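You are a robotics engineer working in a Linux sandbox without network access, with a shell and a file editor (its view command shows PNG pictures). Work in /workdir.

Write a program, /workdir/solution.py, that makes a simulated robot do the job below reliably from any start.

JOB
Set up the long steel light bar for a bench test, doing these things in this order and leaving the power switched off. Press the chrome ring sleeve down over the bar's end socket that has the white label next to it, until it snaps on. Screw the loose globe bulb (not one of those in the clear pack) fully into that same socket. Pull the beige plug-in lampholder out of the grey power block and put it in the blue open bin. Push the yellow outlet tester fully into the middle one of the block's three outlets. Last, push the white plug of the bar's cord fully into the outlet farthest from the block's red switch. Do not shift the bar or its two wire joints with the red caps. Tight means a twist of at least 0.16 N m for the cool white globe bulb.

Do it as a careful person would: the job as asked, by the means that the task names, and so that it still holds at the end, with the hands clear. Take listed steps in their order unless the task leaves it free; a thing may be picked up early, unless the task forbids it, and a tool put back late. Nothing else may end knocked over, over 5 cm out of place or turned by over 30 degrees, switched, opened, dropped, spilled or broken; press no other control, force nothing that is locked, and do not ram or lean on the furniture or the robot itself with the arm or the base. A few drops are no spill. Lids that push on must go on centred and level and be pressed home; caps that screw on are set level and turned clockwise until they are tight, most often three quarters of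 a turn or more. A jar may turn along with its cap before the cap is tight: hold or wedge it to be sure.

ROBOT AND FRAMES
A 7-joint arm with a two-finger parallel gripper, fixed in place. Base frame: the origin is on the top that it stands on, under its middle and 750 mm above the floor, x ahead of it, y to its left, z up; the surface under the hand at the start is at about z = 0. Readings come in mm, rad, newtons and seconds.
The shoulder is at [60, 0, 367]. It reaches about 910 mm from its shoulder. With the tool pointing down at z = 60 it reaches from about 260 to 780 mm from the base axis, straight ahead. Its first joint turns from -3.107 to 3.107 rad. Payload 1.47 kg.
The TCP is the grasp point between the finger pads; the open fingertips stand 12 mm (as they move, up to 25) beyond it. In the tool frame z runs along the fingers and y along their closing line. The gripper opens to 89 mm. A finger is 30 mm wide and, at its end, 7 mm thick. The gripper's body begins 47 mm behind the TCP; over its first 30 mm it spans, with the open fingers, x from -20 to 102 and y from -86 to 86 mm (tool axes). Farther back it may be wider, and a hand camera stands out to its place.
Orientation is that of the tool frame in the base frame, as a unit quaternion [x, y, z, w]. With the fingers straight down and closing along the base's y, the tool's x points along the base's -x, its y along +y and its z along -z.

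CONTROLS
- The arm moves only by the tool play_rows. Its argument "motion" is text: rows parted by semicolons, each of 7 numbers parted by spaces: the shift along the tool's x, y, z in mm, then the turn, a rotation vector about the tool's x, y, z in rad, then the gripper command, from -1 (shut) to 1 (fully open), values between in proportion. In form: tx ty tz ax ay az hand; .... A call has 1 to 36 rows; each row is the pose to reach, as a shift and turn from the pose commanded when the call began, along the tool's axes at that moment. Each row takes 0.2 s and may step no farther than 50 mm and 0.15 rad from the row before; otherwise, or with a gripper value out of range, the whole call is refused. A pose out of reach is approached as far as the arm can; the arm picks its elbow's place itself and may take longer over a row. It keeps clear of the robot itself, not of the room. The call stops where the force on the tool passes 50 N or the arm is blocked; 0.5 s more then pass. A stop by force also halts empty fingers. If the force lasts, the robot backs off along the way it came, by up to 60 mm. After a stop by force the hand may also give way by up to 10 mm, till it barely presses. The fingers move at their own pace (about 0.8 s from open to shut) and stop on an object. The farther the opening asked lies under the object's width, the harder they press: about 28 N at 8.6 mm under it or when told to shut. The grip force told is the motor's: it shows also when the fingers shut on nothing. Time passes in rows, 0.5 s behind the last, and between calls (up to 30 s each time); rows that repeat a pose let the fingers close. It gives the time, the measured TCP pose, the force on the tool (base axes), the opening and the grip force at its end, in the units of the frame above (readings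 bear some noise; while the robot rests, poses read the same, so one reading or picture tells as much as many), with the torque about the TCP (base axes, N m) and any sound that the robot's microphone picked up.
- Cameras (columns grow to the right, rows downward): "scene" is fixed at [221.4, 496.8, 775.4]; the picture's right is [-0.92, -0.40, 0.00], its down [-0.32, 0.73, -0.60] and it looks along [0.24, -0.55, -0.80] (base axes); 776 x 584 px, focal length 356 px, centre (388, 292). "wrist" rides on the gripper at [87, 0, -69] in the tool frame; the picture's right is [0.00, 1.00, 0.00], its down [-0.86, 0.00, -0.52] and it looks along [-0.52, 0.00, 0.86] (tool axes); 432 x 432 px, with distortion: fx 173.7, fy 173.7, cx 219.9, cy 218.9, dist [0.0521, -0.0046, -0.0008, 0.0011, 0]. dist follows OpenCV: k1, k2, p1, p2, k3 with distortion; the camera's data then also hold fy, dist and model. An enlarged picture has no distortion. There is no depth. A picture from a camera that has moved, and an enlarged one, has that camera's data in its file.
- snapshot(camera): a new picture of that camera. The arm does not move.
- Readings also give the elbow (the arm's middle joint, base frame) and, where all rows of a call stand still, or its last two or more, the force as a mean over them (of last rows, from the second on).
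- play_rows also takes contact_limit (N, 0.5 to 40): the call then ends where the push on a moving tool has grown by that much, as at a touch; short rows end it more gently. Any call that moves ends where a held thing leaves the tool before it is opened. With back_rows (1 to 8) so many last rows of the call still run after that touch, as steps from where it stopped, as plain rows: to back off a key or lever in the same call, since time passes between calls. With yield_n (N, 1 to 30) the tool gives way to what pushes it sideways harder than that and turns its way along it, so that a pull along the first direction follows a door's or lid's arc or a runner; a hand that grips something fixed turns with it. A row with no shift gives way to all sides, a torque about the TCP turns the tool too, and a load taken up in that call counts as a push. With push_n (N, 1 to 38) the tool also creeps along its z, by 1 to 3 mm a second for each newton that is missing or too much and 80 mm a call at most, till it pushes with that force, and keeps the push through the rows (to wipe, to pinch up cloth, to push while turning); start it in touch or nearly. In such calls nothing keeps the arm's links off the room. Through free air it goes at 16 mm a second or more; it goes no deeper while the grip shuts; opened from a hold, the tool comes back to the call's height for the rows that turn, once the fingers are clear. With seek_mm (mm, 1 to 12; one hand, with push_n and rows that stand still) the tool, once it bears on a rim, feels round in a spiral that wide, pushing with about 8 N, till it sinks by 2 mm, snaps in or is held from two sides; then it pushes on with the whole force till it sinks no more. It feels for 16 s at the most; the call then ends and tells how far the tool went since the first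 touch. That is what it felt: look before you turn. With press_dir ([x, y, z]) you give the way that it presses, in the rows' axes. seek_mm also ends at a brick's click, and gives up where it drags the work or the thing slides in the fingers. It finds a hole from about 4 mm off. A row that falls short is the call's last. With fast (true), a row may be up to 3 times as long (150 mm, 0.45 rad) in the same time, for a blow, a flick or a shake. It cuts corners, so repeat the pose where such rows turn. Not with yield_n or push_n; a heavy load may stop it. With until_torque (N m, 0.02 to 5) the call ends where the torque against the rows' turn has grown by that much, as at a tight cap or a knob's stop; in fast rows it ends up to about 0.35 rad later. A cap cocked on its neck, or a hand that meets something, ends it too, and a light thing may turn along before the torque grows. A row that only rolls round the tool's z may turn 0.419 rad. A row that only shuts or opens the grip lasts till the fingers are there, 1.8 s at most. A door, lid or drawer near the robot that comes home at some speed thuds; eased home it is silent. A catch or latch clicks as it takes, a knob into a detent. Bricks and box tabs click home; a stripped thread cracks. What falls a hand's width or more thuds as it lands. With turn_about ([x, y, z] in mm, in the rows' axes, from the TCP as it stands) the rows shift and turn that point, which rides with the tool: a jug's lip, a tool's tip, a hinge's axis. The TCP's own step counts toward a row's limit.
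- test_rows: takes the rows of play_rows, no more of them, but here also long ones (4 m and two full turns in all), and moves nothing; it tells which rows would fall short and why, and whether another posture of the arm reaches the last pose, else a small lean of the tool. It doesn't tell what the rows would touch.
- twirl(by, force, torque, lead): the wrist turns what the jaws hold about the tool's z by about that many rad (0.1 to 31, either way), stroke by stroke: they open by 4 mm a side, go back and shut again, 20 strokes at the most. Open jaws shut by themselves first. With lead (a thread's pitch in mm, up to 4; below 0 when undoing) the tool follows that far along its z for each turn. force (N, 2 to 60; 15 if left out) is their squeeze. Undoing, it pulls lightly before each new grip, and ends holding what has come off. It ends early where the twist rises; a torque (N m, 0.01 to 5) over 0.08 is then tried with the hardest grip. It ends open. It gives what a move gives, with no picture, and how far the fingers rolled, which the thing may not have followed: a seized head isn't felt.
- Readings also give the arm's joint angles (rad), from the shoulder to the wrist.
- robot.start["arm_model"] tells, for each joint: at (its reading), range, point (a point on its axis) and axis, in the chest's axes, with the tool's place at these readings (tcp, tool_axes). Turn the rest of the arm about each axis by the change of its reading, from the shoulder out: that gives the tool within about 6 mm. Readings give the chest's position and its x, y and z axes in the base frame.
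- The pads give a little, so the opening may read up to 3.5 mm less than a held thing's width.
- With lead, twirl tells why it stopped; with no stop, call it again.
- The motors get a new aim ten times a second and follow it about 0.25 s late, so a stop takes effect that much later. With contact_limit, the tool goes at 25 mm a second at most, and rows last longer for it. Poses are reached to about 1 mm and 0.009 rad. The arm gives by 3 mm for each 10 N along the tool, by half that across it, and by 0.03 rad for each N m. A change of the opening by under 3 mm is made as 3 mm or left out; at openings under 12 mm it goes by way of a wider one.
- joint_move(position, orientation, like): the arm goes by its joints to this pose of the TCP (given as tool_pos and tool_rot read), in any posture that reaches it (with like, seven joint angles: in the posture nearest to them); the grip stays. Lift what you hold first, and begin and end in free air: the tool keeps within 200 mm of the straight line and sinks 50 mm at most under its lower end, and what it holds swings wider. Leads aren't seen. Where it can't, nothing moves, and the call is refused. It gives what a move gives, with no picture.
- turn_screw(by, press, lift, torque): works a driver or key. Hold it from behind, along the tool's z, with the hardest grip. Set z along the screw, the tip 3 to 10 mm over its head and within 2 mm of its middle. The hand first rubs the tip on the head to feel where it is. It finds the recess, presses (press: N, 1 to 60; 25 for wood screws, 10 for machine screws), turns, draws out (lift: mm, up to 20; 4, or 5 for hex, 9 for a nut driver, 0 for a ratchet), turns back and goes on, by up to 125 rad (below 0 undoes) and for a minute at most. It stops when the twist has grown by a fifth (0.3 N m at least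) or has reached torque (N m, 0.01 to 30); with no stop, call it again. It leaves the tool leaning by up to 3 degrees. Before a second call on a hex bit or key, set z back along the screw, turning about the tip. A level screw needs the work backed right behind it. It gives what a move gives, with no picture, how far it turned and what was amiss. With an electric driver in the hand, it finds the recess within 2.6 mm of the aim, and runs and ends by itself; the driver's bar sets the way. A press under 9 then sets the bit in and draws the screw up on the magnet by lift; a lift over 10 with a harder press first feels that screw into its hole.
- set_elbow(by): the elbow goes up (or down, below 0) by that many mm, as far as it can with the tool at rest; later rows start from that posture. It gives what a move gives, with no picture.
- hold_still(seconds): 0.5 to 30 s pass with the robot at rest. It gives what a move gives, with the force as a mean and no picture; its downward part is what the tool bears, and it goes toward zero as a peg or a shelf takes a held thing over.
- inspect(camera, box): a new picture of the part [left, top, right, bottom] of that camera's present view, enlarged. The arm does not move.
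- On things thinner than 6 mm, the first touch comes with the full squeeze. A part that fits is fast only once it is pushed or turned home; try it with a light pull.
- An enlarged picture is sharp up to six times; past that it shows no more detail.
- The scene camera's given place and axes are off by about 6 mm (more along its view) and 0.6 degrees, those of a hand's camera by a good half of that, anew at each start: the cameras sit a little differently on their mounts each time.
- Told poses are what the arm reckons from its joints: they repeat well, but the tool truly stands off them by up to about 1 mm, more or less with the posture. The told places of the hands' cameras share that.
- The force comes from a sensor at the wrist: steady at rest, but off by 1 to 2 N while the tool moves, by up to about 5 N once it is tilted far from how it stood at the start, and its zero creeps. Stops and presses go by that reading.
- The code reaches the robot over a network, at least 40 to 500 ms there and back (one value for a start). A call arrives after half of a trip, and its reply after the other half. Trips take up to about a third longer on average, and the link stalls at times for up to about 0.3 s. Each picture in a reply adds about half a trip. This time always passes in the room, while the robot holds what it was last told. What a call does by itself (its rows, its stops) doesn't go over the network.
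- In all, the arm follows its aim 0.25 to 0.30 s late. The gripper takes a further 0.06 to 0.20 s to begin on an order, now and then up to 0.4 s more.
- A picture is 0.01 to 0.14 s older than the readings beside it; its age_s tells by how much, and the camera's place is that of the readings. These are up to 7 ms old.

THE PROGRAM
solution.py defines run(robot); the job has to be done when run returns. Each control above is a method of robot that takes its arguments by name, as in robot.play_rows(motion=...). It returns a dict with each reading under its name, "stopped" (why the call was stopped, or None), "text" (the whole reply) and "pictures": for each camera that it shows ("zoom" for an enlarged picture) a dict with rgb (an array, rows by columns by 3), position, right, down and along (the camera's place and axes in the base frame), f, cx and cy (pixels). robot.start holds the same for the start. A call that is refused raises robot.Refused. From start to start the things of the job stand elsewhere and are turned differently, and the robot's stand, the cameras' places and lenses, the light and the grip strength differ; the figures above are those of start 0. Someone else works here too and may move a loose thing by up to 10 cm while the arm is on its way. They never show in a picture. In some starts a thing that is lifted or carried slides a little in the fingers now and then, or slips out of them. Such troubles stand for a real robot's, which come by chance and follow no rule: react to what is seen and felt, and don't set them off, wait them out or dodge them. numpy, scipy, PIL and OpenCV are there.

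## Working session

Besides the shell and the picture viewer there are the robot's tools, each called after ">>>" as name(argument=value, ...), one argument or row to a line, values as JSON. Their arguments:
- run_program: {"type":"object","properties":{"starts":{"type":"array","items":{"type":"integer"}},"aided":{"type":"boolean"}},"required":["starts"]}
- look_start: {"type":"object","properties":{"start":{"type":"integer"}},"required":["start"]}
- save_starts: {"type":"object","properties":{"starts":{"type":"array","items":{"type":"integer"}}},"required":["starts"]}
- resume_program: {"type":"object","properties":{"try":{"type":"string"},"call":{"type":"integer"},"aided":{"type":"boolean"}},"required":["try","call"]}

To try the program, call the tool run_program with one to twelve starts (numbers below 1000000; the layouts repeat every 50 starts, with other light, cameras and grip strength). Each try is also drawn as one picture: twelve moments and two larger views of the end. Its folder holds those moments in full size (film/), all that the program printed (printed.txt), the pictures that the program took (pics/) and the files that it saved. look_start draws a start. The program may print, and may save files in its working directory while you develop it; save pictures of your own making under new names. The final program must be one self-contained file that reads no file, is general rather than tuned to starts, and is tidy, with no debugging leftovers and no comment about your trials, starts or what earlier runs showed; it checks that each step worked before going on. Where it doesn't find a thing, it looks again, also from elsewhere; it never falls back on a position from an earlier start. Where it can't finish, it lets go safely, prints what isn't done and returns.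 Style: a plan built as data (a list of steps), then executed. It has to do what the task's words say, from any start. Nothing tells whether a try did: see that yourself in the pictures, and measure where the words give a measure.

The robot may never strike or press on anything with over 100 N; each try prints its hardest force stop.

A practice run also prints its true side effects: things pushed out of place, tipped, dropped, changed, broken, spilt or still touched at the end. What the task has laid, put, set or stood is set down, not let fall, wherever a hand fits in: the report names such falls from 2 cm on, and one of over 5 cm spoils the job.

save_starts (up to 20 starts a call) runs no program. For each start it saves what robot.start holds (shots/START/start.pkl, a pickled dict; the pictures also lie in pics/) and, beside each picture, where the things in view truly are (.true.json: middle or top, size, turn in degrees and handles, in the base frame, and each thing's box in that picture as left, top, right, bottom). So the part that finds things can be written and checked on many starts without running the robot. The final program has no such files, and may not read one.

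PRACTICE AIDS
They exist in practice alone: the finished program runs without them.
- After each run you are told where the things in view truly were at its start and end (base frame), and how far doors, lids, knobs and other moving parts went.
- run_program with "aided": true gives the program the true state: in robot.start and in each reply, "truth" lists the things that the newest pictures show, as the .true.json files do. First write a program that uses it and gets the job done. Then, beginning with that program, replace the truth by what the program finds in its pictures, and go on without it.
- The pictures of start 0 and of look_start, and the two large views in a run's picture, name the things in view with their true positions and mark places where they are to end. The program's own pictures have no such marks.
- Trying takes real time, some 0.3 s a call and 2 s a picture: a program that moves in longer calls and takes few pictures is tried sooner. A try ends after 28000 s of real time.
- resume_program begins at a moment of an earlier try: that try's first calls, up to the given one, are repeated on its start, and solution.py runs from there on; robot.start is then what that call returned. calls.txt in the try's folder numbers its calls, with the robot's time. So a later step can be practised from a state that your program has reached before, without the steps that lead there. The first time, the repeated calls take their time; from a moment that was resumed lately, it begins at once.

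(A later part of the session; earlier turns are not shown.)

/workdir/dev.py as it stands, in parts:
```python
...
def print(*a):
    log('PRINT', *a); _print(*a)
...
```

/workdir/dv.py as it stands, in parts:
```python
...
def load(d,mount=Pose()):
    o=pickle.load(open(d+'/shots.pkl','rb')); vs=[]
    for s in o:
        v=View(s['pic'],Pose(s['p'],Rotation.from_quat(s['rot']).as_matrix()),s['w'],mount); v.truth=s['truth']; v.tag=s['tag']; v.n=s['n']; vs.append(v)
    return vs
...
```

```bash
cd /workdir; cat src/2_arm.py; ls runs/082_start217 runs/082_start217/film
```

```text
# ---------------------------------------------------------------- the arm and the room

FULL_OPENING = 88.9
WRIST_LENGTH = 247.0        # from the TCP back to the wrist's bend
ELBOW_RANGE = 0.82, 3.06    # rad; it jams where stretched straight, and the arm meets itself where folded


def tip_length(width):
    """How far the fingertips stand beyond the TCP at this opening."""
    return np.sqrt(55 ** 2 - (width / 2 - 9) ** 2) - 30


@lru_cache(maxsize=None)
def hand_points(opening):
    """Points along the edges of the fingers, their links, the gripper's body and the camera, in the tool frame."""
    half, tip, knuckle = opening / 2, tip_length(opening), (52 + 0.39 * opening, -42 - 0.3 * opening)
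    edges = [[(x, half + 7, tip), (x, half + 13, tip - 10), (x, half + 13, tip - 43)] for x in (-16, 0, 16)]
    edges += [[(x, half + 13, tip - 43), (x, *knuckle), (x, 50, -90)] for x in (-7, 7)]
    edges += [[(-33, 45, -150), (-20, 50, -48), (30, 50, -48), (37, 45, -150)], [(0, 50, -48), (0, 52, -170)],
              [(-20, 15, -48), (-57, 18, -83), (-57, 18, -120)],
              [(30, 15, -48), (80, 21, -76), (98, 21, -65), (110, 21, -87), (90, 21, -101), (37, 15, -128)]]
    points = np.vstack([np.linspace(a, b, int(norm(np.subtract(b, a)) / 25) + 2)
                        for edge in edges for a, b in zip(edge, edge[1:])])
    return np.unique(np.vstack([points, points * (1, -1, 1)]), axis=0)


class Kinematics:
    """Joint angles to tool pose and back."""

    def __init__(self, start):
        model, chest = start["arm_model"], np.array(start["chest position"])
        self.rest = np.array(model["at"])
        self.low, self.high = np.array(model["range"]).T
        self.low[3], self.high[3] = ELBOW_RANGE
        self.points, self.axes = np.array(model["point"]) + chest, unit(model["axis"])
        self.tool = Pose(np.array(model["tcp"]) + chest, np.array(model["tool_axes"]).T)
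        self.shoulder = self.points[1]

    def forward(self, q):
        """The tool's pose, and a point and the direction of each joint's axis."""
        turns = Rotation.from_rotvec(self.axes * (q - self.rest)[:, None]).as_matrix()
        R, t = np.eye(3), np.zeros(3)
        points, axes = np.empty((2, 7, 3))
        for i in range(7):
            points[i], axes[i] = R @ self.points[i] + t, R @ self.axes[i]
            R = R @ turns[i]
            t = points[i] - R @ self.points[i]
        return Pose(t, R) @ self.tool, points, axes

    def solve(self, pose, q):
        """The posture near q that reaches the pose with the elbow up, or None."""
        for attempt in range(45):
            tool, points, axes = self.forward(q)
            miss = np.r_[(pose.p - tool.p) / 300, cv2.Rodrigues(pose.R @ tool.R.T)[0].ravel()]
            jacobian = np.vstack([np.cross(axes, tool.p - points).T / 300, axes.T])
            inverse = np.linalg.solve(jacobian @ jacobian.T + 1e-3 * np.eye(6), jacobian).T
            step = inverse @ miss
            if attempt < 25:
                ease = np.clip(q, self.low + 0.3, self.high - 0.3) - q
                ease[2] -= 0.5 * q[2]
                step += 0.8 * (ease - inverse @ jacobian @ ease)
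            size = np.abs(step).max()
            if size < 0.01 and np.abs(miss).max() < 0.002:
                return q
            q = np.clip(q + step * min(1, 0.5 / max(size, 1e-9)), self.low + 0.03, self.high - 0.03)
        return None

    def place(self, q, point):
        """The posture near q, with the wrist as it is, that brings the TCP to a point."""
        q = q.copy()
        for _ in range(8):
            tool, points, axes = self.forward(q)
            jacobian = np.cross(axes, tool.p - points).T[:, :4] / 300
            step = jacobian.T @ np.linalg.solve(jacobian @ jacobian.T + 0.01 * np.eye(3), (point - tool.p) / 300)
            q[:4] += np.clip(step, -0.3, 0.3)
            q = np.clip(q, self.low + 0.05, self.high - 0.05)
        return q

    def postures(self, pose):
        """The different postures that reach a pose."""
        wrist = pose.backed(WRIST_LENGTH).p - self.shoulder
        found = []
        if norm(wrist) > 780:
            return found
        for twist, bend in (0, 1.2), (1.3, 1.0), (-1.3, 1.0), (0, -0.6):
            seed = np.array([np.arctan2(wrist[1], wrist[0]), 0, 0, 2.1, twist, bend, 0])
            x = self.forward(seed)[0].R.T @ pose.R[:, 0]
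            roll = np.arctan2(x[1], x[0])
            for seed[6] in [roll] if abs(roll) < 2.2 else [2.6, -2.6]:
                q = self.solve(pose, seed.copy())
                if q is not None and all(np.abs(q - other).max() > 0.3 for other in found):
                    found.append(q)
        return found

    def strain(self, q):
        """Grows toward the joints' ends, with a swung-out elbow and with the wrist bent backward."""
        room = np.minimum(q - self.low, self.high - q)
        room[3] += 0.25
        return (12 * (np.maximum(0.5 - room, 0) ** 2).sum() + 0.5 * q[2] ** 2 + 0.25 * q[4] ** 2 + 0.1 * q[6] ** 2
                + 4 * np.clip(-q[5], 0, 0.6))


class Room:
    """What the arm has to keep clear of, as named boxes with rounded edges."""

    def __init__(self):
        self.solids = {}
        self.put("table", Pose(), (-2000, -2000, -100), (2000, 2000, 0))

    def put(self, name, pose, low, high, rounding=0.0):
        self.solids[name] = pose, np.array(low, float), np.array(high, float), rounding

    def remove(self, name):
        self.solids.pop(name, None)

    def gap_to(self, name, points):
        """Each point's distance from one solid."""
        return self.gaps(points, skip=set(self.solids) - {name})

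    def gaps(self, points, skip=()):
        """Each point's distance from the nearest solid."""
        poses, low, high, rounding = zip(*(solid for name, solid in self.solids.items() if name not in skip))
        local = (np.atleast_2d(points) - np.array([[pose.p] for pose in poses])) @ np.array([pose.R for pose in poses])
        beyond = np.maximum(np.array(low)[:, None] - local, local - np.array(high)[:, None])
        gaps = norm(np.maximum(beyond, 0), axis=2) + np.minimum(beyond.max(axis=2), 0)
        return (gaps - np.array(rounding)[:, None]).min(axis=0).reshape(np.shape(points)[:-1])


class Arm:
    """Plans and makes the moves, and keeps the newest readings."""

    def __init__(self, robot):
        self.robot, self.kin, self.room = robot, Kinematics(robot.start), Room()
        self.sounds, self.refused = "", []
        self.take(robot.start)
        self.aim = self.pose    # the pose last commanded
        self.opening = self.width if self.reply["finger_force"] < 5 else 0.0
        self.room.put("column", Pose(self.kin.shoulder), (0, 0, -400), (0, 0, 30), 70)
        self.room.put("stand", Pose(), (-145, -218, 0), (135, 218, 100))
        for side, y in ("left", 170), ("right", -170):
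            self.room.put(f"{side} post", Pose((-105, y, 0)), (0, 0, 0), (0, 0, 950), 30)

    def take(self, reply):
        self.reply = reply
        self.pose = Pose(reply["tool_pos"], Rotation.from_quat(reply["tool_rot"]).as_matrix())
        self.q, self.width = np.array(reply["joint angles"]), reply["gripper_width"]
        self.force, self.moment = np.array(reply["contact_force"]), np.array(reply["moment"])
        self.sounds += "".join(line for line in reply["text"].splitlines() if line.startswith("heard"))
        return reply

    # Planning

    def hand_gap(self, pose, opening, skip=()):
        """The least distance between the hand and the room; fingertips may go near the table."""
        points = hand_points(round(opening))
        gaps = self.room.gaps(pose(points), (*skip, "table"))
        wrist = self.room.gaps(pose([(0, 0, -z) for z in (160, 190, 220, WRIST_LENGTH)]), skip) - 44
        return min(gaps.min(), wrist.min(), pose(points[points[:, 2] < -35])[:, 2].min())

    def link_gap(self, q, skip=()):
        """The least distance between the forearm and the room."""
        points = self.kin.forward(q)[1]
        forearm = np.linspace(points[3], points[4], 7)
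        return min(self.room.gaps(forearm[:4], (*skip, "column")).min(),
                   self.room.gaps(forearm[4:], skip).min()) - 55

    def rate(self, path, opening, skip=()):
        """The cost and the first posture of the best way to follow these poses in one go."""
        best = np.inf, None
        gap = min(self.hand_gap(pose, opening, skip) for pose in path if pose is not self.pose)
        if gap < 3:
            return best
        for first in [self.q] if path[0] is self.pose else self.kin.postures(path[0]):
            if any(np.abs(first - q).max() < 0.15 for q in self.refused):
                continue
            q, worst, least = first, 0.0, gap
            for pose in path:
                before, q = q, self.kin.solve(pose, q)
                if q is None or np.abs(q - before).max() > 1.7:
                    break
                worst, least = max(worst, self.kin.strain(q)), min(least, self.link_gap(q, skip) + 3)
            else:
                cost = worst + max(0.0, 20 - least) / 10 + 0.02 * ((first - self.q) ** 2).sum()
                if least >= 3 and cost < best[0]:
                    best = cost, first
        return best

    def choose(self, options, opening, skip=(), good=0.5):
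        """Picks among (penalty, paths, label); gives the label, its very first pose and the posture there.

        Every path of an option has to be within reach. A cost within `good` of
        the best that could still come ends the search.
        """
        best = np.inf, None
        for penalty, paths, label in sorted(options, key=lambda option: option[0]):
            if penalty + good >= best[0]:
                break
            total, postures = penalty, []
            for path in paths:
                cost, q = self.rate(path, opening, skip)
                total += cost / len(paths)
                postures.append(q)
                if total >= best[0]:
                    break
            else:
                best = total, label, paths[0][0], postures[0]
        if best[1] is None:
            raise OutOfReach("there is no way to reach it")
        return best[1:]

    def leant(self, tips, R, axis=None, wanted=0):
        """The tool with its fingertips at a point, leant about an axis as wanted, or as the arm's reach calls for."""
        axis = np.cross(UP, tips - self.kin.shoulder) if axis is None else axis
        for lean in sorted(range(-60, 61, 3), key=lambda lean: abs(lean - wanted)):
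            tool = Pose(tips, turn(axis, lean) @ R).backed(tip_length(18)).raised(15 * abs(level(lean)[1]))
            if 290 < norm(tool.backed(WRIST_LENGTH).p - self.kin.shoulder) < 680:
                break
        return tool

    def travel_gap(self, q):
        tool = self.kin.forward(q)[0]
        load = self.room.gaps(tool([(0, 0, 30)]))[0] - 35
        return min(self.hand_gap(tool, self.width), self.link_gap(q), load)

    def is_free(self, stops):
        """Whether the joints can go straight from each of these postures to the next."""
        way = np.vstack([np.linspace(a, b, int(np.abs(b - a).max() / 0.1) + 3)[1:] for a, b in zip(stops, stops[1:])])
        ends = [(q, self.travel_gap(q) - 4) for q in (stops[0], stops[-1])]
        return all(self.travel_gap(q) >= min(25, *(gap + 15 * np.abs(q - end).max() for end, gap in ends))
                   for q in way[:-1])

    def detours(self, a, b):
        """Lists of postures by which the arm might go from a to b, the plainest first."""
        def shifted(q, height, inward=0):
            tool = self.kin.forward(q)[0]
            found = self.kin.solve(tool.moved(height * UP - inward * level(azimuth_of(tool.p))), q)
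            return q - (0, height / 400, 0, 0, 0, 0, 0) if found is None else found

        def arched(height):
            start, end = (self.kin.forward(q)[0].p for q in (a, b))
            return [self.kin.place(a + share * (b - a),
                                   start + share * (end - start) + height * np.sqrt(np.sin(np.pi * share)) * UP)
                    for share in np.linspace(0, 1, 7)[1:-1]]

        def tucked(q):
            return np.array([q[0], -0.45, 0, 2.6, 0, 1.0, q[6]])

        def swung(q, to):
            return np.r_[to[0], q[1:]]

        middle = (a + b) / 2
        if self.opening == 0 and np.abs(b - a)[:6].max() > 0.6:     # what is carried stays low and on course
            yield from map(arched, (0, 30, 60, 100, 140))
        yield []
        for height in 50, 110, 180:
            yield [shifted(middle, height)]
            yield [shifted(a, height), shifted(b, height)]
            yield arched(height)
        yield [shifted(a, -70, 130)]
        yield [tucked(middle)]
        yield [swung(a, b)]
        yield [swung(b, a)]
        yield [shifted(a, 110), tucked(middle), shifted(b, 110)]
        yield [shifted(a, 110), tucked(a), tucked(b), shifted(b, 110)]
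        scatter, limits = np.random.default_rng(0).normal, (self.kin.low + 0.1, self.kin.high - 0.1)
        for height in 60, 120:
            above = shifted(a, height), shifted(b, height)
            for spread in np.linspace(0.2, 0.6, 40):
                yield [above[0], np.clip(scatter((middle + tucked(middle)) / 2, 0.4), *limits), above[1]]
                yield [np.clip(scatter(q, spread), *limits) for q in (a, b)]

    def route(self, goal):
        """Postures that lead to the goal through free air."""
        for between in self.detours(self.q, goal):
            stops = [self.q, *between, goal]
            if self.is_free(stops):
                return stops
        raise OutOfReach("there is no free way for the arm")

    # Moving

    def approach(self, options, opening, skip=()):
        """Travels to the beginning of the best option that there is a way to, and gives its label."""
        for _ in range(5):
            label, pose, posture = self.choose(options, opening, skip)
            try:
                self.travel(pose, posture)
                return label
            except OutOfReach:
                self.refused.append(posture)
        raise OutOfReach("there is no free way for the arm")

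    def travel(self, pose, goal):
        """Goes through free air to a pose, in the given posture."""
        stops = self.route(goal)
        postures = [q for a, b in zip(stops, stops[1:])
                    for q in np.linspace(a, b, int(np.abs(b - a)[:6].max() / 0.6) + 2)[1:]]
        for q in postures:
            tool = pose if q is postures[-1] else self.kin.forward(q)[0]
            quaternion = Rotation.from_matrix(tool.R).as_quat()
            try:
                self.take(self.robot.joint_move(position=tool.p.tolist(), orientation=quaternion.tolist(),
                                                like=q.tolist()))
                self.aim = self.pose if self.reply["stopped"] else tool
            except self.robot.Refused as refusal:
                way = [self.pose, *curve(self.pose, [], tool)]
                if self.rate(way, self.width)[1] is None:
                    raise OutOfReach(f"a move was refused: {refusal}") from None
                self.line(tool, stride=25)
            if self.reply["stopped"]:
                raise Trouble(f"a move was stopped: {self.reply['stopped']}")

    def play(self, rows, **options):
        """Plays rows of a shift and a turn along the tool's axes; tells whether they were stopped."""
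        hand = np.clip(2 * self.opening / FULL_OPENING - 1, -1, 1)
        motion = "; ".join(" ".join(f"{value:.5f}" for value in (*row, hand)) for row in rows)
        reply = self.take(self.robot.play_rows(motion=motion, **options))
        end = self.aim @ Pose(rows[-1][:3], Rotation.from_rotvec(rows[-1][3:]).as_matrix())
        short = "out of reach" in reply["text"]
        self.aim = self.pose if reply["stopped"] or short or "push_n" in options else end
        if short and not reply["stopped"] and norm(self.pose.p - end.p) > 3:
            raise Trouble("the arm fell short of a pose")
        return bool(reply["stopped"])

    def line(self, pose, stride=40.0, touch=None):
        """Goes straight to a pose. With touch, a push of that size ends it; tells whether one did."""
        options = {"contact_limit": touch} if touch else {}
        while True:
            end = np.r_[self.aim.local(pose.p), turn_vector(self.aim.R.T @ pose.R)]
            if norm(end[:3]) < 0.2 and norm(end[3:]) < 0.003:
                return False
            count = int(max(norm(end[:3]) / stride, norm(end[3:]) / min(0.13, stride / 150))) + 1
            stopped = self.play(np.linspace(np.zeros(6), end, count + 1)[1:37], **options)
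            if stopped or count <= 36:
                return stopped

    def is_at(self, pose):
        return norm(self.pose.p - pose.p) < 1.2 and self.pose.angle_to(pose) < 0.8

    def settle(self, pose):
        """In free air, brings the tool exactly to a pose close by."""
        for _ in range(4):
            if not self.is_at(self.aim):
                self.aim = self.pose
            if self.line(pose, stride=3, touch=5):
                raise BadHold("the hand met something")
            if self.is_at(pose):
                return

    def grip(self, opening):
        """Sets the opening (0 shuts the fingers on what lies between them) and gives the width."""
        self.opening = opening
        self.play(np.zeros((2, 6)))
        return self.width

    def nudge(self, shift, **options):
        """One row that shifts the tool's aim; tells whether it was stopped."""
        return self.play([np.r_[shift @ self.aim.R, 0, 0, 0]], **options)

    def press(self, most):
        """Pushes straight down, ever harder, till the force is `most`.

        The arm bends aside under the load, so its aim is led the other way.
        """
        place, idle = self.pose.p.copy(), self.force[2]
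        for _ in range(60):
            load, bend = self.force[2] - idle, self.aim.p - self.pose.p
            step = np.clip((most - load) / 4, 1.0, 1.5)
            aside = 0.8 * (place - self.pose.p) + step * bend / max(-bend[2], 3)
            if load >= most or self.nudge(np.r_[np.clip(aside[:2], -2, 2), -step]):
                return

    def add_load(self, share):
        """Changes the present push by a share of itself."""
        self.nudge(share * (self.aim.p - self.pose.p))

    def listen(self):
        self.sounds = ""

    def heard(self, sound):
        """Whether this sound has come since the last listen()."""
        return sound in self.sounds
runs/082_start217:
calls.txt
film
film.png
log.txt
pics
printed.txt
shots.pkl
solution.py
states.pkl

runs/082_start217/film:
00_0s.png
01_22s.png
02_61s.png
03_84s.png
04_111s.png
05_159s.png
06_197s.png
07_277s.png
08_346s.png
09_453s.png
10_623s.png
11_667s.png
```

```bash
cd /workdir; cat src/5_bench.py; cat dev.py | head -120
```

```text
# ---------------------------------------------------------------- looking, taking and laying down

HOVER = 70.0                # how far a thing is lifted to be carried
Hold = namedtuple("Hold", "pose width opening squeeze penalty")     # pose: the tool's, in the thing's frame

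# Furniture and clutter as (low corner, high corner, rounding), from the table under the block's origin.
FURNITURE = {
    "wall": ((440, -2000, 0), (900, 2000, 2000), 0),
    "shelf": ((190, -2000, 640), (900, 60, 900), 0),
    "brackets": ((300, -2000, 470), (900, 0, 900), 0),
    "cabinet": ((-400, -1200, 0), (900, -420, 340), 0),
    "mirror": ((335, 205, 0), (900, 1000, 600), 0),
    "lamp": ((142, 801, 400), (142, 1100, 400), 100),
    "dish": ((265, 5, 0), (435, 75, 42), 0),
    "dish, across": ((315, -45, 0), (385, 125, 42), 0),
    "dish, between": ((283, -27, 0), (417, 107, 42), 0),
    "pen": ((85, -90, 0), (105, 80, 19), 0),
    "screwdriver": ((85, -320, 0), (125, -140, 31), 0),
    "block": ((-31, -250, 0), (31, 79, BLOCK_TOP), 0),
}
LOOKOUTS = [(130, -200), (130, 50), (130, 300), (130, 550), (-130, 570), (-40, 300)]
SPARE_PLACES = [(180, 300), (190, 230), (110, 270), (120, 190), (200, 160), (230, 340), (110, 350), (190, 530)]


def round_holds(height, width, opening, squeeze=0.0, tilts=(0,)):
    """Holds from above for an upright round thing, with the TCP this far over its origin."""
    return [Hold(Pose(height * UP, pointing_down(azimuth, tilt)), width, opening, squeeze, abs(tilt) / 10)
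            for tilt in tilts for azimuth in range(0, 360, 20)]


def flat_hold(angle, side, tips, width, opening, roll=0.0, penalty=0.0):
    """A hold across a thing's y, the fingers pointing at an angle from its x toward its z.

    tips is the (x, z) of the fingertips; side puts the camera on one side or the other.
    """
    R = turn([0, 1, 0], -angle)
    pose = Pose((tips[0], 0, tips[1]), axes_from(R[:, 0], side * R[:, 2])).backed(tip_length(width))
    return Hold(Pose(R=turn([1, 0, 0], roll)) @ pose, width, opening, 0.0, penalty)


def taking(grasp):
    """The tool's way to a grasp and up from it."""
    return [grasp.backed(50).raised(60), grasp.backed(50), grasp, grasp.raised(HOVER)]


def leaving(grasp):
    return taking(grasp)[::-1]


def turned(pose, step=20):
    """A pose in all its turns about the upright."""
    return [Pose(pose.p, turn(UP, yaw) @ pose.R) for yaw in range(0, 360, step)]


def rest_of(thing, pose):
    """Which of its rests a thing is in."""
    return max(thing.rests, key=lambda rest: rest.R[2] @ pose.R[2])


class Bench:
    """The robot at the bench: what it has found there, and how it handles loose things."""

    def __init__(self, robot):
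        self.arm = Arm(robot)
        self.eye, self.room = Eye(self.arm), self.arm.room
        self.block = self.floor = self.bar = None
        self.places = {}        # where each loose thing was last seen
        self.laid = []          # the poses that things have been laid down in
        self.missed = []        # the grasps that have failed since the last good one
        self.load = None        # the thing in the hand,
        self.hold = None        # how it was taken,
        self.held = None        # and its pose in the tool frame

    # Looking

    def go(self, poses):
        """Travels to the best of some (penalty, pose) that the arm finds a way to."""
        self.arm.approach([(cost, [[pose]], pose) for cost, pose in poses], self.arm.width)

    def overlook(self, azimuth):
        """Brings the hand high over the table, at about this azimuth."""
        below = self.arm.kin.shoulder * (1, 1, 0)
        self.go([(abs(aside) / 15 + out / 60 + lower / 60,
                  Pose(below + (334 + out) * level(azimuth + aside) + (311 - lower) * UP,
                       pointing_down(azimuth + aside, 15)))
                 for aside in (0, 10, -10, 20, -20) for out in (0, 60) for lower in (0, 40, 80, 120)])

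    def look_at(self, point, distance, slant=10, swing=0):
        """Brings the camera before a point, slanted from the side that lies `swing` off the far one."""
        if not self.load and self.arm.opening < 50:
            self.arm.grip(60)
        azimuth = azimuth_of(point - self.arm.kin.shoulder) + swing
        self.go([(abs(aside) / 60 + abs(over) / 15 + farther / 30,
                  self.eye.pose_to_see(point, distance + farther, azimuth + aside, slant + over))
                 for aside in range(-150, 181, 30) for over in (0, 10, 20, 30, -15, -30, -45) for farther in (0, 60)])

    def views_of(self, point, distance, radius, slant=10):
        """Enlarged views of a point, for as long as more are asked for: from above, then from two sides."""
        for more, swing in (0, 0), (15, 90), (15, -90):
            with suppress(OutOfReach):
                self.look_at(point, distance, slant + more, swing)
                yield self.eye.zoom(point, radius)

    def lookouts(self, start, height):
        """Brings the camera over a point and then over all the table; yields each point that it looks at."""
        points = sorted((self.floor([x, y, 0]) for x, y in LOOKOUTS), key=lambda point: norm(point - start))
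        for point in [start, *points]:
            with suppress(OutOfReach):
                self.look_at(np.r_[point[:2], height], 300)
                yield np.r_[point[:2], height]

    def on_bench(self, point):
        x, y, _ = self.floor.local(point)
        return -330 < x < 320 and -420 < y < 720 and self.room.gap_to("stand", point) > 0

    def note(self, thing, pose):
        """Keeps a thing's place, and keeps the arm clear of it."""
        self.places[thing.name] = pose
        self.room.put(thing.name, pose, *thing.bulk)

    def forget(self, thing):
        del self.places[thing.name]
        self.room.remove(thing.name)

    def find(self, thing, near):
        """Where a loose thing lies: sought where it was last seen, or near a point, then everywhere."""
        last = self.places.get(thing.name)
        if last and (pose := self.examine(thing, last.p)):
            return pose
        for centre in self.lookouts(near if last is None else last.p, thing.rests[0].p[2]):
            views = [self.eye.zoom(centre, 140)] if thing.colour is BRASS else [self.eye.wide()]
            for match in search(thing, views, centre, 280, self.on_bench)[:2]:
                if match.score > 0.6 * thing.least and (pose := self.examine(thing, match.pose.p)):
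                    return pose
        raise Trouble(f"the {thing.name} is not to be found")

    def examine(self, thing, point):
        """A close look from above at what may be the thing; gives its pose or None."""
        for _ in range(2):
            try:
                self.look_at(point, 130 + 1.5 * thing.radius, slant=0)
            except OutOfReach:
                break
            view = self.eye.zoom(point, thing.radius + 25)
            best = best_of(search(thing, [view], point, 20, self.on_bench))
            if thing is TESTER and best.score > thing.least and (best.score < 0.6 or best.pose.p[2] > 20):
                best = self.study(thing, best.pose.p, view)
            if best.score < thing.least:
                break
            if norm((best.pose.p - point)[:2]) < 22:
                self.note(thing, best.pose)
                return best.pose
            point = best.pose.p
        return None

    def study(self, thing, point, view):
        """Adds views from two sides, for a thing that may stand on end or have fallen onto something."""
        views, point = [view], np.r_[point[:2], 35]
        for swing in 45, -45:
            with suppress(OutOfReach):
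                self.look_at(point, 220, 35, swing)
                views.append(self.eye.zoom(point, thing.radius + 35))
        resting = best_of(search(thing, views, point, 20, self.on_bench))
        if resting.score > 0.5:
            return resting
        anyhow = search_anyhow(thing, views, point)
        return anyhow if anyhow.score > 1.2 * resting.score else resting

    def track(self, thing, pose):
        """The thing's exact pose if it still lies about there; else None."""
        twist = 0 if thing.colour is None else 8
        view = self.eye.zoom(pose.p, thing.radius + 5)
        best = fit(thing.outline, [view], pose, (4, 4, 0, 0, 0, twist), 1.5, keep=2)[0]
        if best.score < 0.75 * thing.least or thing is TESTER and not label_fits(view, best.pose):
            return None
        self.note(thing, best.pose)
        return best.pose

    def stands_in(self, thing, seat):
        """Whether a thing that was let go or lost over a seat is seen to stand in it."""
        last = self.places.get(thing.name)
        if self.load or last is None or norm((last.p - seat.p)[:2]) > 25:
            return False
        self.look_at(seat.p, 190, slant=30)
        view = self.eye.zoom(seat.p, thing.radius + 15)
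        best = fit(thing.outline, [view], seat.raised(7), (3, 3, 9, 0, 0, 0), 1.5)[0]
        if best.score < (1.2 if thing is TESTER else 0.7) * thing.least:
            return False
        self.note(thing, best.pose)
        return True

    # Taking

    def pick(self, thing, holds, then=lambda grasp: [], skip=()):
        """Goes to a thing at its noted place and shuts the fingers on it, in the best of some holds.

        `then` gives the poses that the tool has to reach after the lift.
        """
        arm, pose = self.arm, self.places[thing.name]
        options = [(hold.penalty, [taking(pose @ hold.pose) + then(pose @ hold.pose)], hold) for hold in holds
                   if sum(map((pose @ hold.pose).is_like, self.missed)) < 2]
        self.hold = hold = arm.approach(options, holds[0].opening, [thing.name, *skip])
        self.missed = [*self.missed[-11:], pose @ hold.pose]
        arm.grip(hold.opening)
        for stop in 0, 1:
            arm.line(taking(pose @ hold.pose)[stop])
            pose = self.track(thing, pose)
            if pose is None:
                raise Moved(f"the {thing.name} is no longer where it was")
        way = taking(pose @ hold.pose)
        arm.settle(way[1])
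        if arm.line(way[2], stride=8, touch=5) and norm(arm.pose.p - way[2].p) > (7 if thing is PLUG else 3):
            arm.line(way[1])
            raise Moved(f"the fingers met something on the way to the {thing.name}")
        if abs(arm.grip(hold.squeeze) - hold.width) > 4:
            arm.grip(hold.opening)
            arm.line(way[1])
            raise Moved(f"the fingers did not shut on the {thing.name}")
        self.missed.clear()
        self.room.remove(thing.name)
        self.load, self.hold = thing, hold._replace(width=arm.width)
        self.held = hold.pose.inverse().moved((pose.p - (arm.pose @ hold.pose.inverse()).p) @ arm.pose.R * (1, 0, 1))

    def still_held(self):
        """Tells whether the thing is still in the hand; if not, notes where it was lost."""
        if self.load and self.arm.width < self.hold.width - 4:
            below = (self.arm.pose @ self.held).p * (1, 1, 0)
            self.places[self.load.name], self.load = self.load.rests[0].moved(below), None
        return self.load is not None

    def check_hold(self):
        name = self.load.name
        if not self.still_held():
            raise Trouble(f"the {name} slipped out of the fingers")

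    def lift(self, height=HOVER):
        self.arm.line(self.arm.pose.raised(height), stride=20)
        self.check_hold()

    def follow_slide(self):
        """Looks at the held thing, and takes into account how it has slid in the fingers."""
        thing, tool = self.load, self.arm.pose
        view = self.eye.zoom(tool(self.held.p), thing.radius + 5)
        view.clear[:] = 1       # what lies between the fingers is never hidden by them
        upright = axes_from(-UP, np.cross(UP, tool.R[:, 1]))
        across, tilt = (0, 0) if thing.colour is None else (12, 15)     # a round outline tells neither
        still, straight, tipped = (
            fit(thing.outline, [view], tool @ self.held, (aside, 1, down, 0, tip, 0), 1.5, axes=upright, keep=8)[0]
            for aside, down, tip in ((0, 2, 0), (across, 12, 0), (across, 12, tilt)))
        best = tipped if tipped.score > 1.15 * straight.score else straight
        if best.score < 0.8 * thing.least:
            raise BadHold(f"the {thing.name} does not sit well in the fingers")
        if thing is not TESTER and best.score < 1.35 * still.score:     # only its outline shows a slight slide
            return
        now = tool.inverse() @ best.pose
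        now.p[1] = self.held.p[1]
        if best is tipped or norm(now.p - self.held.p) > 2:
            self.held = now

    # Laying down

    def tool_for(self, pose):
        """The tool's pose that puts the held thing in this pose."""
        return pose @ self.held.inverse()

    def tow(self, way):
        """Takes the held thing along straight lines through some poses of the tool."""
        for pose in way:
            stopped = self.arm.line(pose, stride=15)
            self.check_hold()
            if stopped:
                raise Trouble(f"the {self.load.name} is caught on something")

    def carry(self, targets, then=lambda pose: [], skip=(), lead=HOVER * UP):
        """Takes the held thing over the best of some (penalty, pose), and gives that pose.

        It stops short of that pose by `lead`. `then` gives further ways of the tool that have
        to be open with the thing there.
        """
        options = [(cost, [[self.tool_for(pose).moved(lead), *leaving(self.tool_for(pose))[1:]], *then(pose)], pose)
                   for cost, pose in targets]
        try:
            return self.arm.approach(options, self.hold.opening, skip)
        finally:
            self.check_hold()

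    def line_up(self, pose, height):
        """Holds the thing exactly this far over a pose."""
        self.arm.line(self.tool_for(pose).raised(height + 10), stride=20, touch=4)
        self.check_hold()
        self.follow_slide()
        self.arm.settle(self.tool_for(pose).raised(height))

    def touch_down(self, pose, force=2.5, beyond=10):
        """Lowers the thing till it bears; gives how far over the pose that is."""
        tool = self.tool_for(pose)
        self.arm.line(tool.raised(-beyond), stride=2, touch=force)
        self.check_hold()
        return self.arm.pose.p[2] - tool.p[2]

    def slide_over(self, pose):
        """Brings the thing over a pose at its present height."""
        tool = self.tool_for(pose)
        self.arm.settle(Pose(np.r_[tool.p[:2], self.arm.pose.p[2]], tool.R))

    def sink_into(self, seat, play):
        """Lowers the thing onto a round seat, and tries a little aside for as long as it bears on the rim."""
        lowest = np.inf
        rings = [size * play * level(azimuth) for size in (1, 0.5, 2) for azimuth in range(0, 720, 144)]
        for shift in [0, *rings]:
            self.slide_over(seat.moved(shift))
            height = self.touch_down(seat.moved(shift), force=3)
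            if height < 5:
                return
            if height < lowest - 3:
                seat, lowest = seat.moved(shift), height
            self.arm.nudge(5 * UP)
        raise BadHold(f"the {self.load.name} keeps catching on the socket's rim")

    def let_go(self):
        """Opens the fingers and draws them back and up; gives the pose that the thing was left in."""
        arm, pose = self.arm, self.arm.pose @ self.held
        arm.grip(self.hold.opening)
        self.note(self.load, pose)
        self.load = None
        for stop in leaving(arm.pose)[2:]:
            arm.line(stop, stride=25)
        return pose

    def set_down(self, pose):
        """Lowers the held thing to a pose on the table and leaves it there."""
        thing = self.load
        self.arm.line(self.tool_for(pose).raised(20), stride=20, touch=4)
        self.check_hold()
        self.touch_down(pose)
        self.laid.append(pose)
        left = self.let_go()
        self.note(thing, Pose(np.r_[left.p[:2], pose.p[2]], pose.R))

    def wear(self, pose):
        """A penalty for laying a thing as it has been laid before, which did not get it further."""
        return 2 * sum(map(pose.is_like, self.laid))

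    def spare_poses(self, rest):
        """Poses in a rest on the free part of the table, as (penalty, pose)."""
        places = [self.floor([x, y, 0]) for x, y in SPARE_PLACES]
        free = [place for place in places if self.room.gaps(place[None], skip=["table"])[0] > 55]
        return [(i / 5 + self.wear(pose), pose)
                for i, place in enumerate(free) for pose in turned(rest.moved(place), 30)]

    def lay(self, rest, next_holds=()):
        """Sets the held thing down on a free place, so that one can take it in the next hold."""
        def retaking(pose):
            return [taking(pose @ hold.pose) for hold in next_holds[:1]]

        self.set_down(self.carry(self.spare_poses(rest), retaking))


# ================================================================ development only
import pickle as _pickle, time as _time, traceback as _tb, base64 as _b64, zlib as _zlib
np.set_printoptions(precision=1, suppress=True, linewidth=220)
_LOG = open('log.txt', 'w'); _SHOTS = []; _T0 = _time.process_time(); _print = print
SCENE = True; RESUME = None; FIRST = 0; LAST = 99; _STATES = {}
def log(*a):
    _LOG.write(' '.join(str(x) for x in a) + '\n'); _LOG.flush()
def print(*a):
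    log('PRINT', *a); _print(*a)
def _caller():
    return '>'.join(f.name for f in _tb.extract_stack()[:-2] if f.name not in ('<module>', 'run', '_run', 'call', 'play', 'wrap', '<lambda>', 'view_of', 'carry_out', '_carry', '_fs2', '_sh2') and 'solution' in f.filename)[-70:]
class Recorder:
    def __init__(s, robot):
        s._r = robot; s.start = robot.start; s.Refused = robot.Refused; s.n = 0; s.last = robot.start; s.truth = None
    def __getattr__(s, name):
        def call(**kw):
            s.n += 1
            try: r = getattr(s._r, name)(**kw)
            except s.Refused as e:
                log('#%d' % s.n, name, 'REFUSED', e, _caller(), kw.get('like')); raise
            known = ('time', 'tool_', 'contact_force', 'moment', 'gripper_w', 'finger_f', 'joint angles', 'elbow', 'joints allow', 'chest', 'truth', 'mean force', 'stops so far', 'picture', 'zoom', 'wrist')
            extra = [l[:150] for l in r['text'].split('\n') if l and not l.startswith(known)]
            if name in ('inspect', 'snapshot'):
                pic = list(r['pictures'].values())[-1]; s.truth = r.get('truth')
                _SHOTS.append(dict(n=s.n, tag=_caller(), pic=pic, p=s.last['tool_pos'], rot=s.last['tool_rot'], w=s.last['gripper_width'], truth=r.get('truth'), fits=[], mount=(_JOB[0].eye.mount.p, _JOB[0].eye.mount.R)))
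                log('#%d' % s.n, 'pic', len(_SHOTS) - 1, _caller())
                caps = [(t['name'][:5], t['centre'][:2]) for t in r.get('truth') or [] if ('splice' in t['name'] or 'vanity' in t['name']) and 'centre' in t]
                ref = dict(white=(-67, 630), black=(-54.5, 656), vanit=(17, 664))
                if caps and _JOB[0].bar is not None and _STATES and max(_STATES) >= 9: log('   CAPS', *sorted('%s %s' % (n, (np.array(c) - (_JOB[0].block.p[:2] / 5).round() * 5 - ref[n]).astype(int).tolist()) for n, c in caps))
            elif 'tool_pos' in r:
                s.last = r
                log('#%d' % s.n, name[:5], _caller(), 't%.0f' % r['time'], np.array(r['tool_pos']), 'F', np.array(r['contact_force']), 'M', r['moment'], 'w', r['gripper_width'], 'q', np.round(r['joint angles'], 2).tolist(), extra or '')
            else: log('#%d' % s.n, name, r['text'])
            return r
        return call
_NAMES = dict(SLEEVE='chrome socket sleeve', BULB='cool white globe bulb', LAMPHOLDER='plug-in lampholder', BIN='parts bin', TESTER='outlet tester', PLUG='extension cord plug', SOCKET='fourth lampholder', OUTLETS='middle bench outlet', BAR='fourth lampholder')
def _oname(o):
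    for k, v in globals().items():
        if k.isupper() and (v is o or getattr(v, 'outline', None) is o): return k
def _report(name, m):
    if m.pose is None: return log('   SEE', name, 'none')
    _SHOTS[-1]['fits'].append((name, m.pose.p, m.pose.R, m.score))
    t = [(x['centre'], x.get('yaw'), x.get('tilt')) for x in _JOB[0].arm.robot.truth or [] if x['name'] == _NAMES.get(name) and 'centre' in x]
    log('   SEE', name, '%.2f' % m.score, m.pose.p, 'yaw %.0f' % m.pose.yaw, 'up', np.round(m.pose.R[2], 2).tolist(), 'TRUE %s' % t if t else '')
_fit = fit; _search = search; _JOB = [None]
def fit(outline, *a, **k):
    r = _fit(outline, *a, **k)
    if not _tb.extract_stack()[-2].name.startswith(('search', '<listcomp>', '<genexpr>')): _report(_oname(outline), r[0])
    return r
def search(thing, *a, **k):
    t = _time.process_time(); r = _search(thing, *a, **k)
    for m in r[:2] or [Match(None, 0)]: _report(_oname(thing.outline), m)
    if _time.process_time() - t > 3: log('   slow search %.0f' % (_time.process_time() - t))
    return r
_choose = Arm.choose
def _ch(self, options, *a, **k):
    t = _time.process_time()
    try: return _choose(self, options, *a, **k)
    finally:
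        if _time.process_time() - t > 3: log('   slow choose %.0f' % (_time.process_time() - t), len(options))
Arm.choose = _ch
def _enc(v):
    if isinstance(v, Pose): return ('Pose', v.p, v.R)
    if isinstance(v, dict): return {k: _enc(x) for k, x in v.items()}
    if type(v) in (tuple, list): return type(v)(_enc(x) for x in v)
    return v
def _dec(v):
    if isinstance(v, tuple) and len(v) == 3 and isinstance(v[0], str) and v[0] == 'Pose': return Pose(v[1], v[2])
    if isinstance(v, dict): return {k: _dec(x) for k, x in v.items()}
    if type(v) in (tuple, list): return type(v)(_dec(x) for x in v)
    return v
_carry = carry_out; _Job = Job; _plan = build_plan
def carry_out(job, step):
    i = [s.title for s in _plan(job)].index(step.title)
    if not FIRST <= i <= LAST: return True
    rec = job.arm.robot
    st = {k: v for k, v in rec.start.items() if k not in ('truth', 'pictures')}
    st['pictures'] = {k: {**p, 'rgb': None} for k, p in rec.start['pictures'].items()}
    _STATES[i] = dict(n=rec.n, start=st, job=_enc({k: v for k, v in vars(job).items() if k not in ('arm', 'eye', 'room', 'load', 'hold', 'held', 'seeming')}), solids=_enc(job.room.solids), mount=_enc(job.eye.mount), opening=job.arm.opening)
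    log('STEP', i, step.title, 'after call', rec.n)
    r = _carry(job, step)
    if i == 6: log('NOTE screwed %.1f' % job.screwed)
    return r
def Job(robot):
    if RESUME:
        S = _pickle.loads(_zlib.decompress(_b64.b64decode(RESUME))); now = robot.start
        for p in S['start']['pictures'].values(): p['rgb'] = np.zeros((432, 432, 3), np.uint8)
        robot.start = S['start']; robot.n = S['n']
    job = _JOB[0] = _Job(robot)
    if RESUME:
        vars(job).update(_dec(S['job'])); job.room.solids.update(_dec(S['solids'])); job.eye.mount = _dec(S['mount']); job.arm.opening = S['opening']; job.arm.take(now); job.arm.aim = job.arm.pose
        for k in set(job.room.solids) - set(S['solids']): job.room.remove(k)
    return job
_run = run
def run(robot):
    try: _run(Recorder(robot))
    except Exception: print(_tb.format_exc())
    finally:
        log('CPU', _time.process_time() - _T0); _pickle.dump(_SHOTS, open('shots.pkl', 'wb')); _pickle.dump(_STATES, open('states.pkl', 'wb'))
_fs = Bench.follow_slide
_OFF = dict(sleeve=(0, 0, -11), bulb=(0, 0, -11.5), tester=(-1.5, 0, 0), plug=(0, 0, 0), lampholder=(0, 0, -28))
def _fs2(self):
    h = self.held; name = self.load.name
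    try: _fs(self)
    finally:
        tool = self.arm.pose; t = [x for x in self.arm.robot.truth or [] if x['name'] == _NAMES[name.upper()] and 'centre' in x]
        log('   HELD', name, 'world error of new held', t and np.array(t[0]['centre']) - tool(self.held(_OFF[name])), 'tilt', t and t[0].get('tilt'), 'SLID %s deg %.1f' % (tool.R @ (self.held.p - h.p), self.held.angle_to(h)) if h is not self.held else '')
Bench.follow_slide = _fs2
_pt = View.patches
def _pt2(self, colour, centre, span):
    r = _pt(self, colour, centre, span)
    if span == 110: log('NOTE caps', *[p[:2] for p in r])
    return r
View.patches = _pt2
_sa = search_anyhow
def search_anyhow(thing, *a):
    t = _time.process_time(); m = _sa(thing, *a); log('   ANYHOW %.0f s' % (_time.process_time() - t)); _report('TESTER', m); return m
```

```bash
cd /workdir; grep -n "STEP 8" -A 400 runs/082_start217/log.txt | grep -E "SEE TESTER|HELD|PRINT|pic " | cut -c1-220 | head -50; python - <<'E'
import pickle
S=pickle.load(open('runs/082_start217/shots.pkl','rb'))
for i,s in enumerate(S):
    if i>=40:
        t=[x for x in s['truth'] or [] if 'tester' in x['name'] or 'middle bench' in x['name']]
        print(i,s['n'],s['tag'][-30:],[{k:v for k,v in x.items() if k not in('box',)} for x in t])
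E
```

```text
261-#221 pic 31 plug_in>make_ready>find>examine>zoom
262-   SEE TESTER 0.71 [326.  311.1  13.5] yaw 163 up [0.0, 0.0, 1.0] TRUE [([329.0, 309.0, 14.0], -107.0, 90)]
269-#227 pic 32 plug_in>make_ready>take_up>pick>track>zoom
270-   SEE TESTER 0.73 [326.2 309.8  13.5] yaw 163 up [0.0, 0.0, 1.0] TRUE [([329.0, 309.0, 14.0], -107.0, 90)]
272-#229 pic 33 plug_in>make_ready>take_up>pick>track>zoom
273-   SEE TESTER 0.74 [326.6 309.7  13.5] yaw 163 up [0.0, 0.0, 1.0] TRUE [([329.0, 309.0, 14.0], -107.0, 90)]
292-#248 pic 34 plug_in>make_ready>find>examine>zoom
293-   SEE TESTER 0.49 [428.2 385.   37. ] yaw -60 up [1.0, 0.0, 0.0] TRUE [([430.0, 385.0, 36.0], 30.0, 180)]
297-#251 pic 35 plug_in>make_ready>find>examine>study>zoom
302-#256 pic 36 plug_in>make_ready>find>examine>study>zoom
303-   SEE TESTER 0.48 [428.6 385.2  37. ] yaw -60 up [1.0, 0.0, 0.0] TRUE [([430.0, 385.0, 36.0], 30.0, 180)]
306-   SEE TESTER 0.53 [428.6 385.2  37.2] yaw -63 up [1.0, 0.0, 0.02] TRUE [([430.0, 385.0, 36.0], 30.0, 180)]
312-#262 pic 37 plug_in>make_ready>take_up>pick>track>zoom
313-   SEE TESTER 0.57 [428.  384.9  37. ] yaw -61 up [1.0, 0.0, 0.0] TRUE [([430.0, 385.0, 36.0], 30.0, 180)]
315-#264 pic 38 plug_in>make_ready>take_up>pick>track>zoom
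316-   SEE TESTER 0.59 [428.1 385.2  37. ] yaw -61 up [1.0, 0.0, 0.0] TRUE [([430.0, 385.0, 36.0], 30.0, 180)]
335-#283 pic 39 plug_in>make_ready>find>examine>zoom
336-   SEE TESTER 0.70 [348.6 424.2  13.5] yaw 150 up [0.0, 0.0, -1.0] TRUE [([350.0, 423.0, 14.0], 60.0, 90)]
345-#291 pic 40 plug_in>make_ready>take_up>pick>track>zoom
346-   SEE TESTER 0.70 [348.2 423.8  13.5] yaw 150 up [0.0, 0.0, -1.0] TRUE [([350.0, 423.0, 14.0], 60.0, 90)]
348-#293 pic 41 plug_in>make_ready>take_up>pick>track>zoom
349-   SEE TESTER 0.68 [348.4 423.8  13.5] yaw 150 up [0.0, 0.0, -1.0] TRUE [([350.0, 423.0, 14.0], 60.0, 90)]
361-#305 pic 42 plug_in>start_in_outlet>line_up>follow_slide>zoom
362-   HELD tester world error of new held [ 0.4 -0.6 -0.2] tilt 0 
401-PRINT While trying to push the tester into the middle outlet: the tester did not snap in.
405-#347 pic 43 plug_in>stands_in>zoom
406-   SEE TESTER 0.51 [233.5 152.1  56.8] yaw 0 up [-1.0, 0.0, 0.0] TRUE [([238.0, 155.0, 64.0], -90.0, 4)]
425-PRINT While trying to push the tester into the middle outlet: the tester did not snap in.
429-#369 pic 44 plug_in>stands_in>zoom
430-   SEE TESTER 0.47 [233.8 152.2  57.1] yaw 0 up [-1.0, 0.0, 0.0] TRUE [([239.0, 155.0, 63.0], -90.0, 4)]
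448-PRINT While trying to push the tester into the middle outlet: the tester did not snap in.
452-#390 pic 45 plug_in>stands_in>zoom
453-   SEE TESTER 0.43 [234.4 152.2  57.8] yaw 0 up [-1.0, 0.0, 0.0] TRUE [([239.0, 155.0, 63.0], -90.0, 4)]
472-PRINT While trying to push the tester into the middle outlet: the tester did not snap in.
476-#412 pic 46 plug_in>stands_in>zoom
477-   SEE TESTER 0.45 [234.2 151.5  57. ] yaw 0 up [-1.0, 0.0, 0.0] TRUE [([239.0, 155.0, 63.0], -90.0, 4)]
496-PRINT While trying to push the tester into the middle outlet: the tester did not snap in.
500-#434 pic 47 plug_in>stands_in>zoom
501-   SEE TESTER 0.43 [234.4 152.5  57.2] yaw 0 up [-1.0, 0.0, 0.0] TRUE [([238.0, 155.0, 63.0], -90.0, 4)]
520-PRINT While trying to push the tester into the middle outlet: the tester did not snap in.
524-#456 pic 48 plug_in>stands_in>zoom
525-   SEE TESTER 0.43 [234.4 152.2  57.1] yaw 0 up [-1.0, 0.0, 0.0] TRUE [([238.0, 155.0, 63.0], -90.0, 4)]
543-PRINT While trying to push the tester into the middle outlet: the tester did not snap in.
547-#477 pic 49 plug_in>stands_in>zoom
548-   SEE TESTER 0.43 [233.5 150.9  56.1] yaw 0 up [-1.0, 0.0, 0.0] TRUE [([238.0, 155.0, 63.0], -90.0, 4)]
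567-PRINT While trying to push the tester into the middle outlet: the tester did not snap in.
570-PRINT Not done: push the tester into the middle outlet; note where the red caps lie; bring the plug across the bar; pay out slack cord; draw the cord halfway; pay out more cord; push the plug into the outlet farthest
40 291 _ready>take_up>pick>track>zoom [{'name': 'outlet tester', 'centre': [350.0, 423.0, 14.0], 'size': [32.0, 27.0, 72.0], 'yaw': 60.0, 'tilt': 90, 'foot_top_z': [0.0, 27.0]}, {'name': 'middle bench outlet', 'centre': [240.0, 155.0, 31.0], 'size': [36.0, 36.0, 18.0], 'yaw': -90.0, 'tilt': 0, 'foot_top_z': [22.0, 40.0]}]
41 293 _ready>take_up>pick>track>zoom [{'name': 'outlet tester', 'centre': [350.0, 423.0, 14.0], 'size': [32.0, 27.0, 72.0], 'yaw': 60.0, 'tilt': 90, 'foot_top_z': [0.0, 27.0]}, {'name': 'middle bench outlet', 'centre': [240.0, 155.0, 31.0], 'size': [36.0, 36.0, 18.0], 'yaw': -90.0, 'tilt': 0, 'foot_top_z': [22.0, 40.0]}]
42 305 tlet>line_up>follow_slide>zoom [{'name': 'outlet tester', 'centre': [236.0, 154.0, 93.0], 'size': [32.0, 27.0, 72.0], 'yaw': -90.0, 'tilt': 0, 'foot_top_z': [58.0, 129.0]}, {'name': 'middle bench outlet', 'centre': [240.0, 155.0, 31.0], 'size': [36.0, 36.0, 18.0], 'yaw': -90.0, 'tilt': 0, 'foot_top_z': [22.0, 40.0]}]
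43 347 plug_in>stands_in>zoom [{'name': 'outlet tester', 'centre': [238.0, 155.0, 64.0], 'size': [32.0, 27.0, 72.0], 'yaw': -90.0, 'tilt': 4, 'foot_top_z': [27.0, 100.0]}, {'name': 'middle bench outlet', 'centre': [240.0, 155.0, 31.0], 'size': [36.0, 36.0, 18.0], 'yaw': -90.0, 'tilt': 0, 'foot_top_z': [22.0, 40.0]}]
44 369 plug_in>stands_in>zoom [{'name': 'outlet tester', 'centre': [239.0, 155.0, 63.0], 'size': [32.0, 27.0, 72.0], 'yaw': -90.0, 'tilt': 4, 'foot_top_z': [27.0, 100.0]}, {'name': 'middle bench outlet', 'centre': [240.0, 155.0, 31.0], 'size': [36.0, 36.0, 18.0], 'yaw': -90.0, 'tilt': 0, 'foot_top_z': [22.0, 40.0]}]
45 390 plug_in>stands_in>zoom [{'name': 'outlet tester', 'centre': [239.0, 155.0, 63.0], 'size': [32.0, 27.0, 72.0], 'yaw': -90.0, 'tilt': 4, 'foot_top_z': [27.0, 100.0]}, {'name': 'middle bench outlet', 'centre': [240.0, 155.0, 31.0], 'size': [36.0, 36.0, 18.0], 'yaw': -90.0, 'tilt': 0, 'foot_top_z': [22.0, 40.0]}]
46 412 plug_in>stands_in>zoom [{'name': 'outlet tester', 'centre': [239.0, 155.0, 63.0], 'size': [32.0, 27.0, 72.0], 'yaw': -90.0, 'tilt': 4, 'foot_top_z': [26.0, 100.0]}, {'name': 'middle bench outlet', 'centre': [240.0, 155.0, 31.0], 'size': [36.0, 36.0, 18.0], 'yaw': -90.0, 'tilt': 0, 'foot_top_z': [22.0, 40.0]}]
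47 434 plug_in>stands_in>zoom [{'name': 'outlet tester', 'centre': [238.0, 155.0, 63.0], 'size': [32.0, 27.0, 72.0], 'yaw': -90.0, 'tilt': 4, 'foot_top_z': [26.0, 100.0]}, {'name': 'middle bench outlet', 'centre': [240.0, 155.0, 31.0], 'size': [36.0, 36.0, 18.0], 'yaw': -90.0, 'tilt': 0, 'foot_top_z': [22.0, 40.0]}]
48 456 plug_in>stands_in>zoom [{'name': 'outlet tester', 'centre': [238.0, 155.0, 63.0], 'size': [32.0, 27.0, 72.0], 'yaw': -90.0, 'tilt': 4, 'foot_top_z': [26.0, 100.0]}, {'name': 'middle bench outlet', 'centre': [240.0, 155.0, 31.0], 'size': [36.0, 36.0, 18.0], 'yaw': -90.0, 'tilt': 0, 'foot_top_z': [22.0, 40.0]}]
49 477 plug_in>stands_in>zoom [{'name': 'outlet tester', 'centre': [238.0, 155.0, 63.0], 'size': [32.0, 27.0, 72.0], 'yaw': -90.0, 'tilt': 4, 'foot_top_z': [26.0, 100.0]}, {'name': 'middle bench outlet', 'centre': [240.0, 155.0, 31.0], 'size': [36.0, 36.0, 18.0], 'yaw': -90.0, 'tilt': 0, 'foot_top_z': [22.0, 40.0]}]
```

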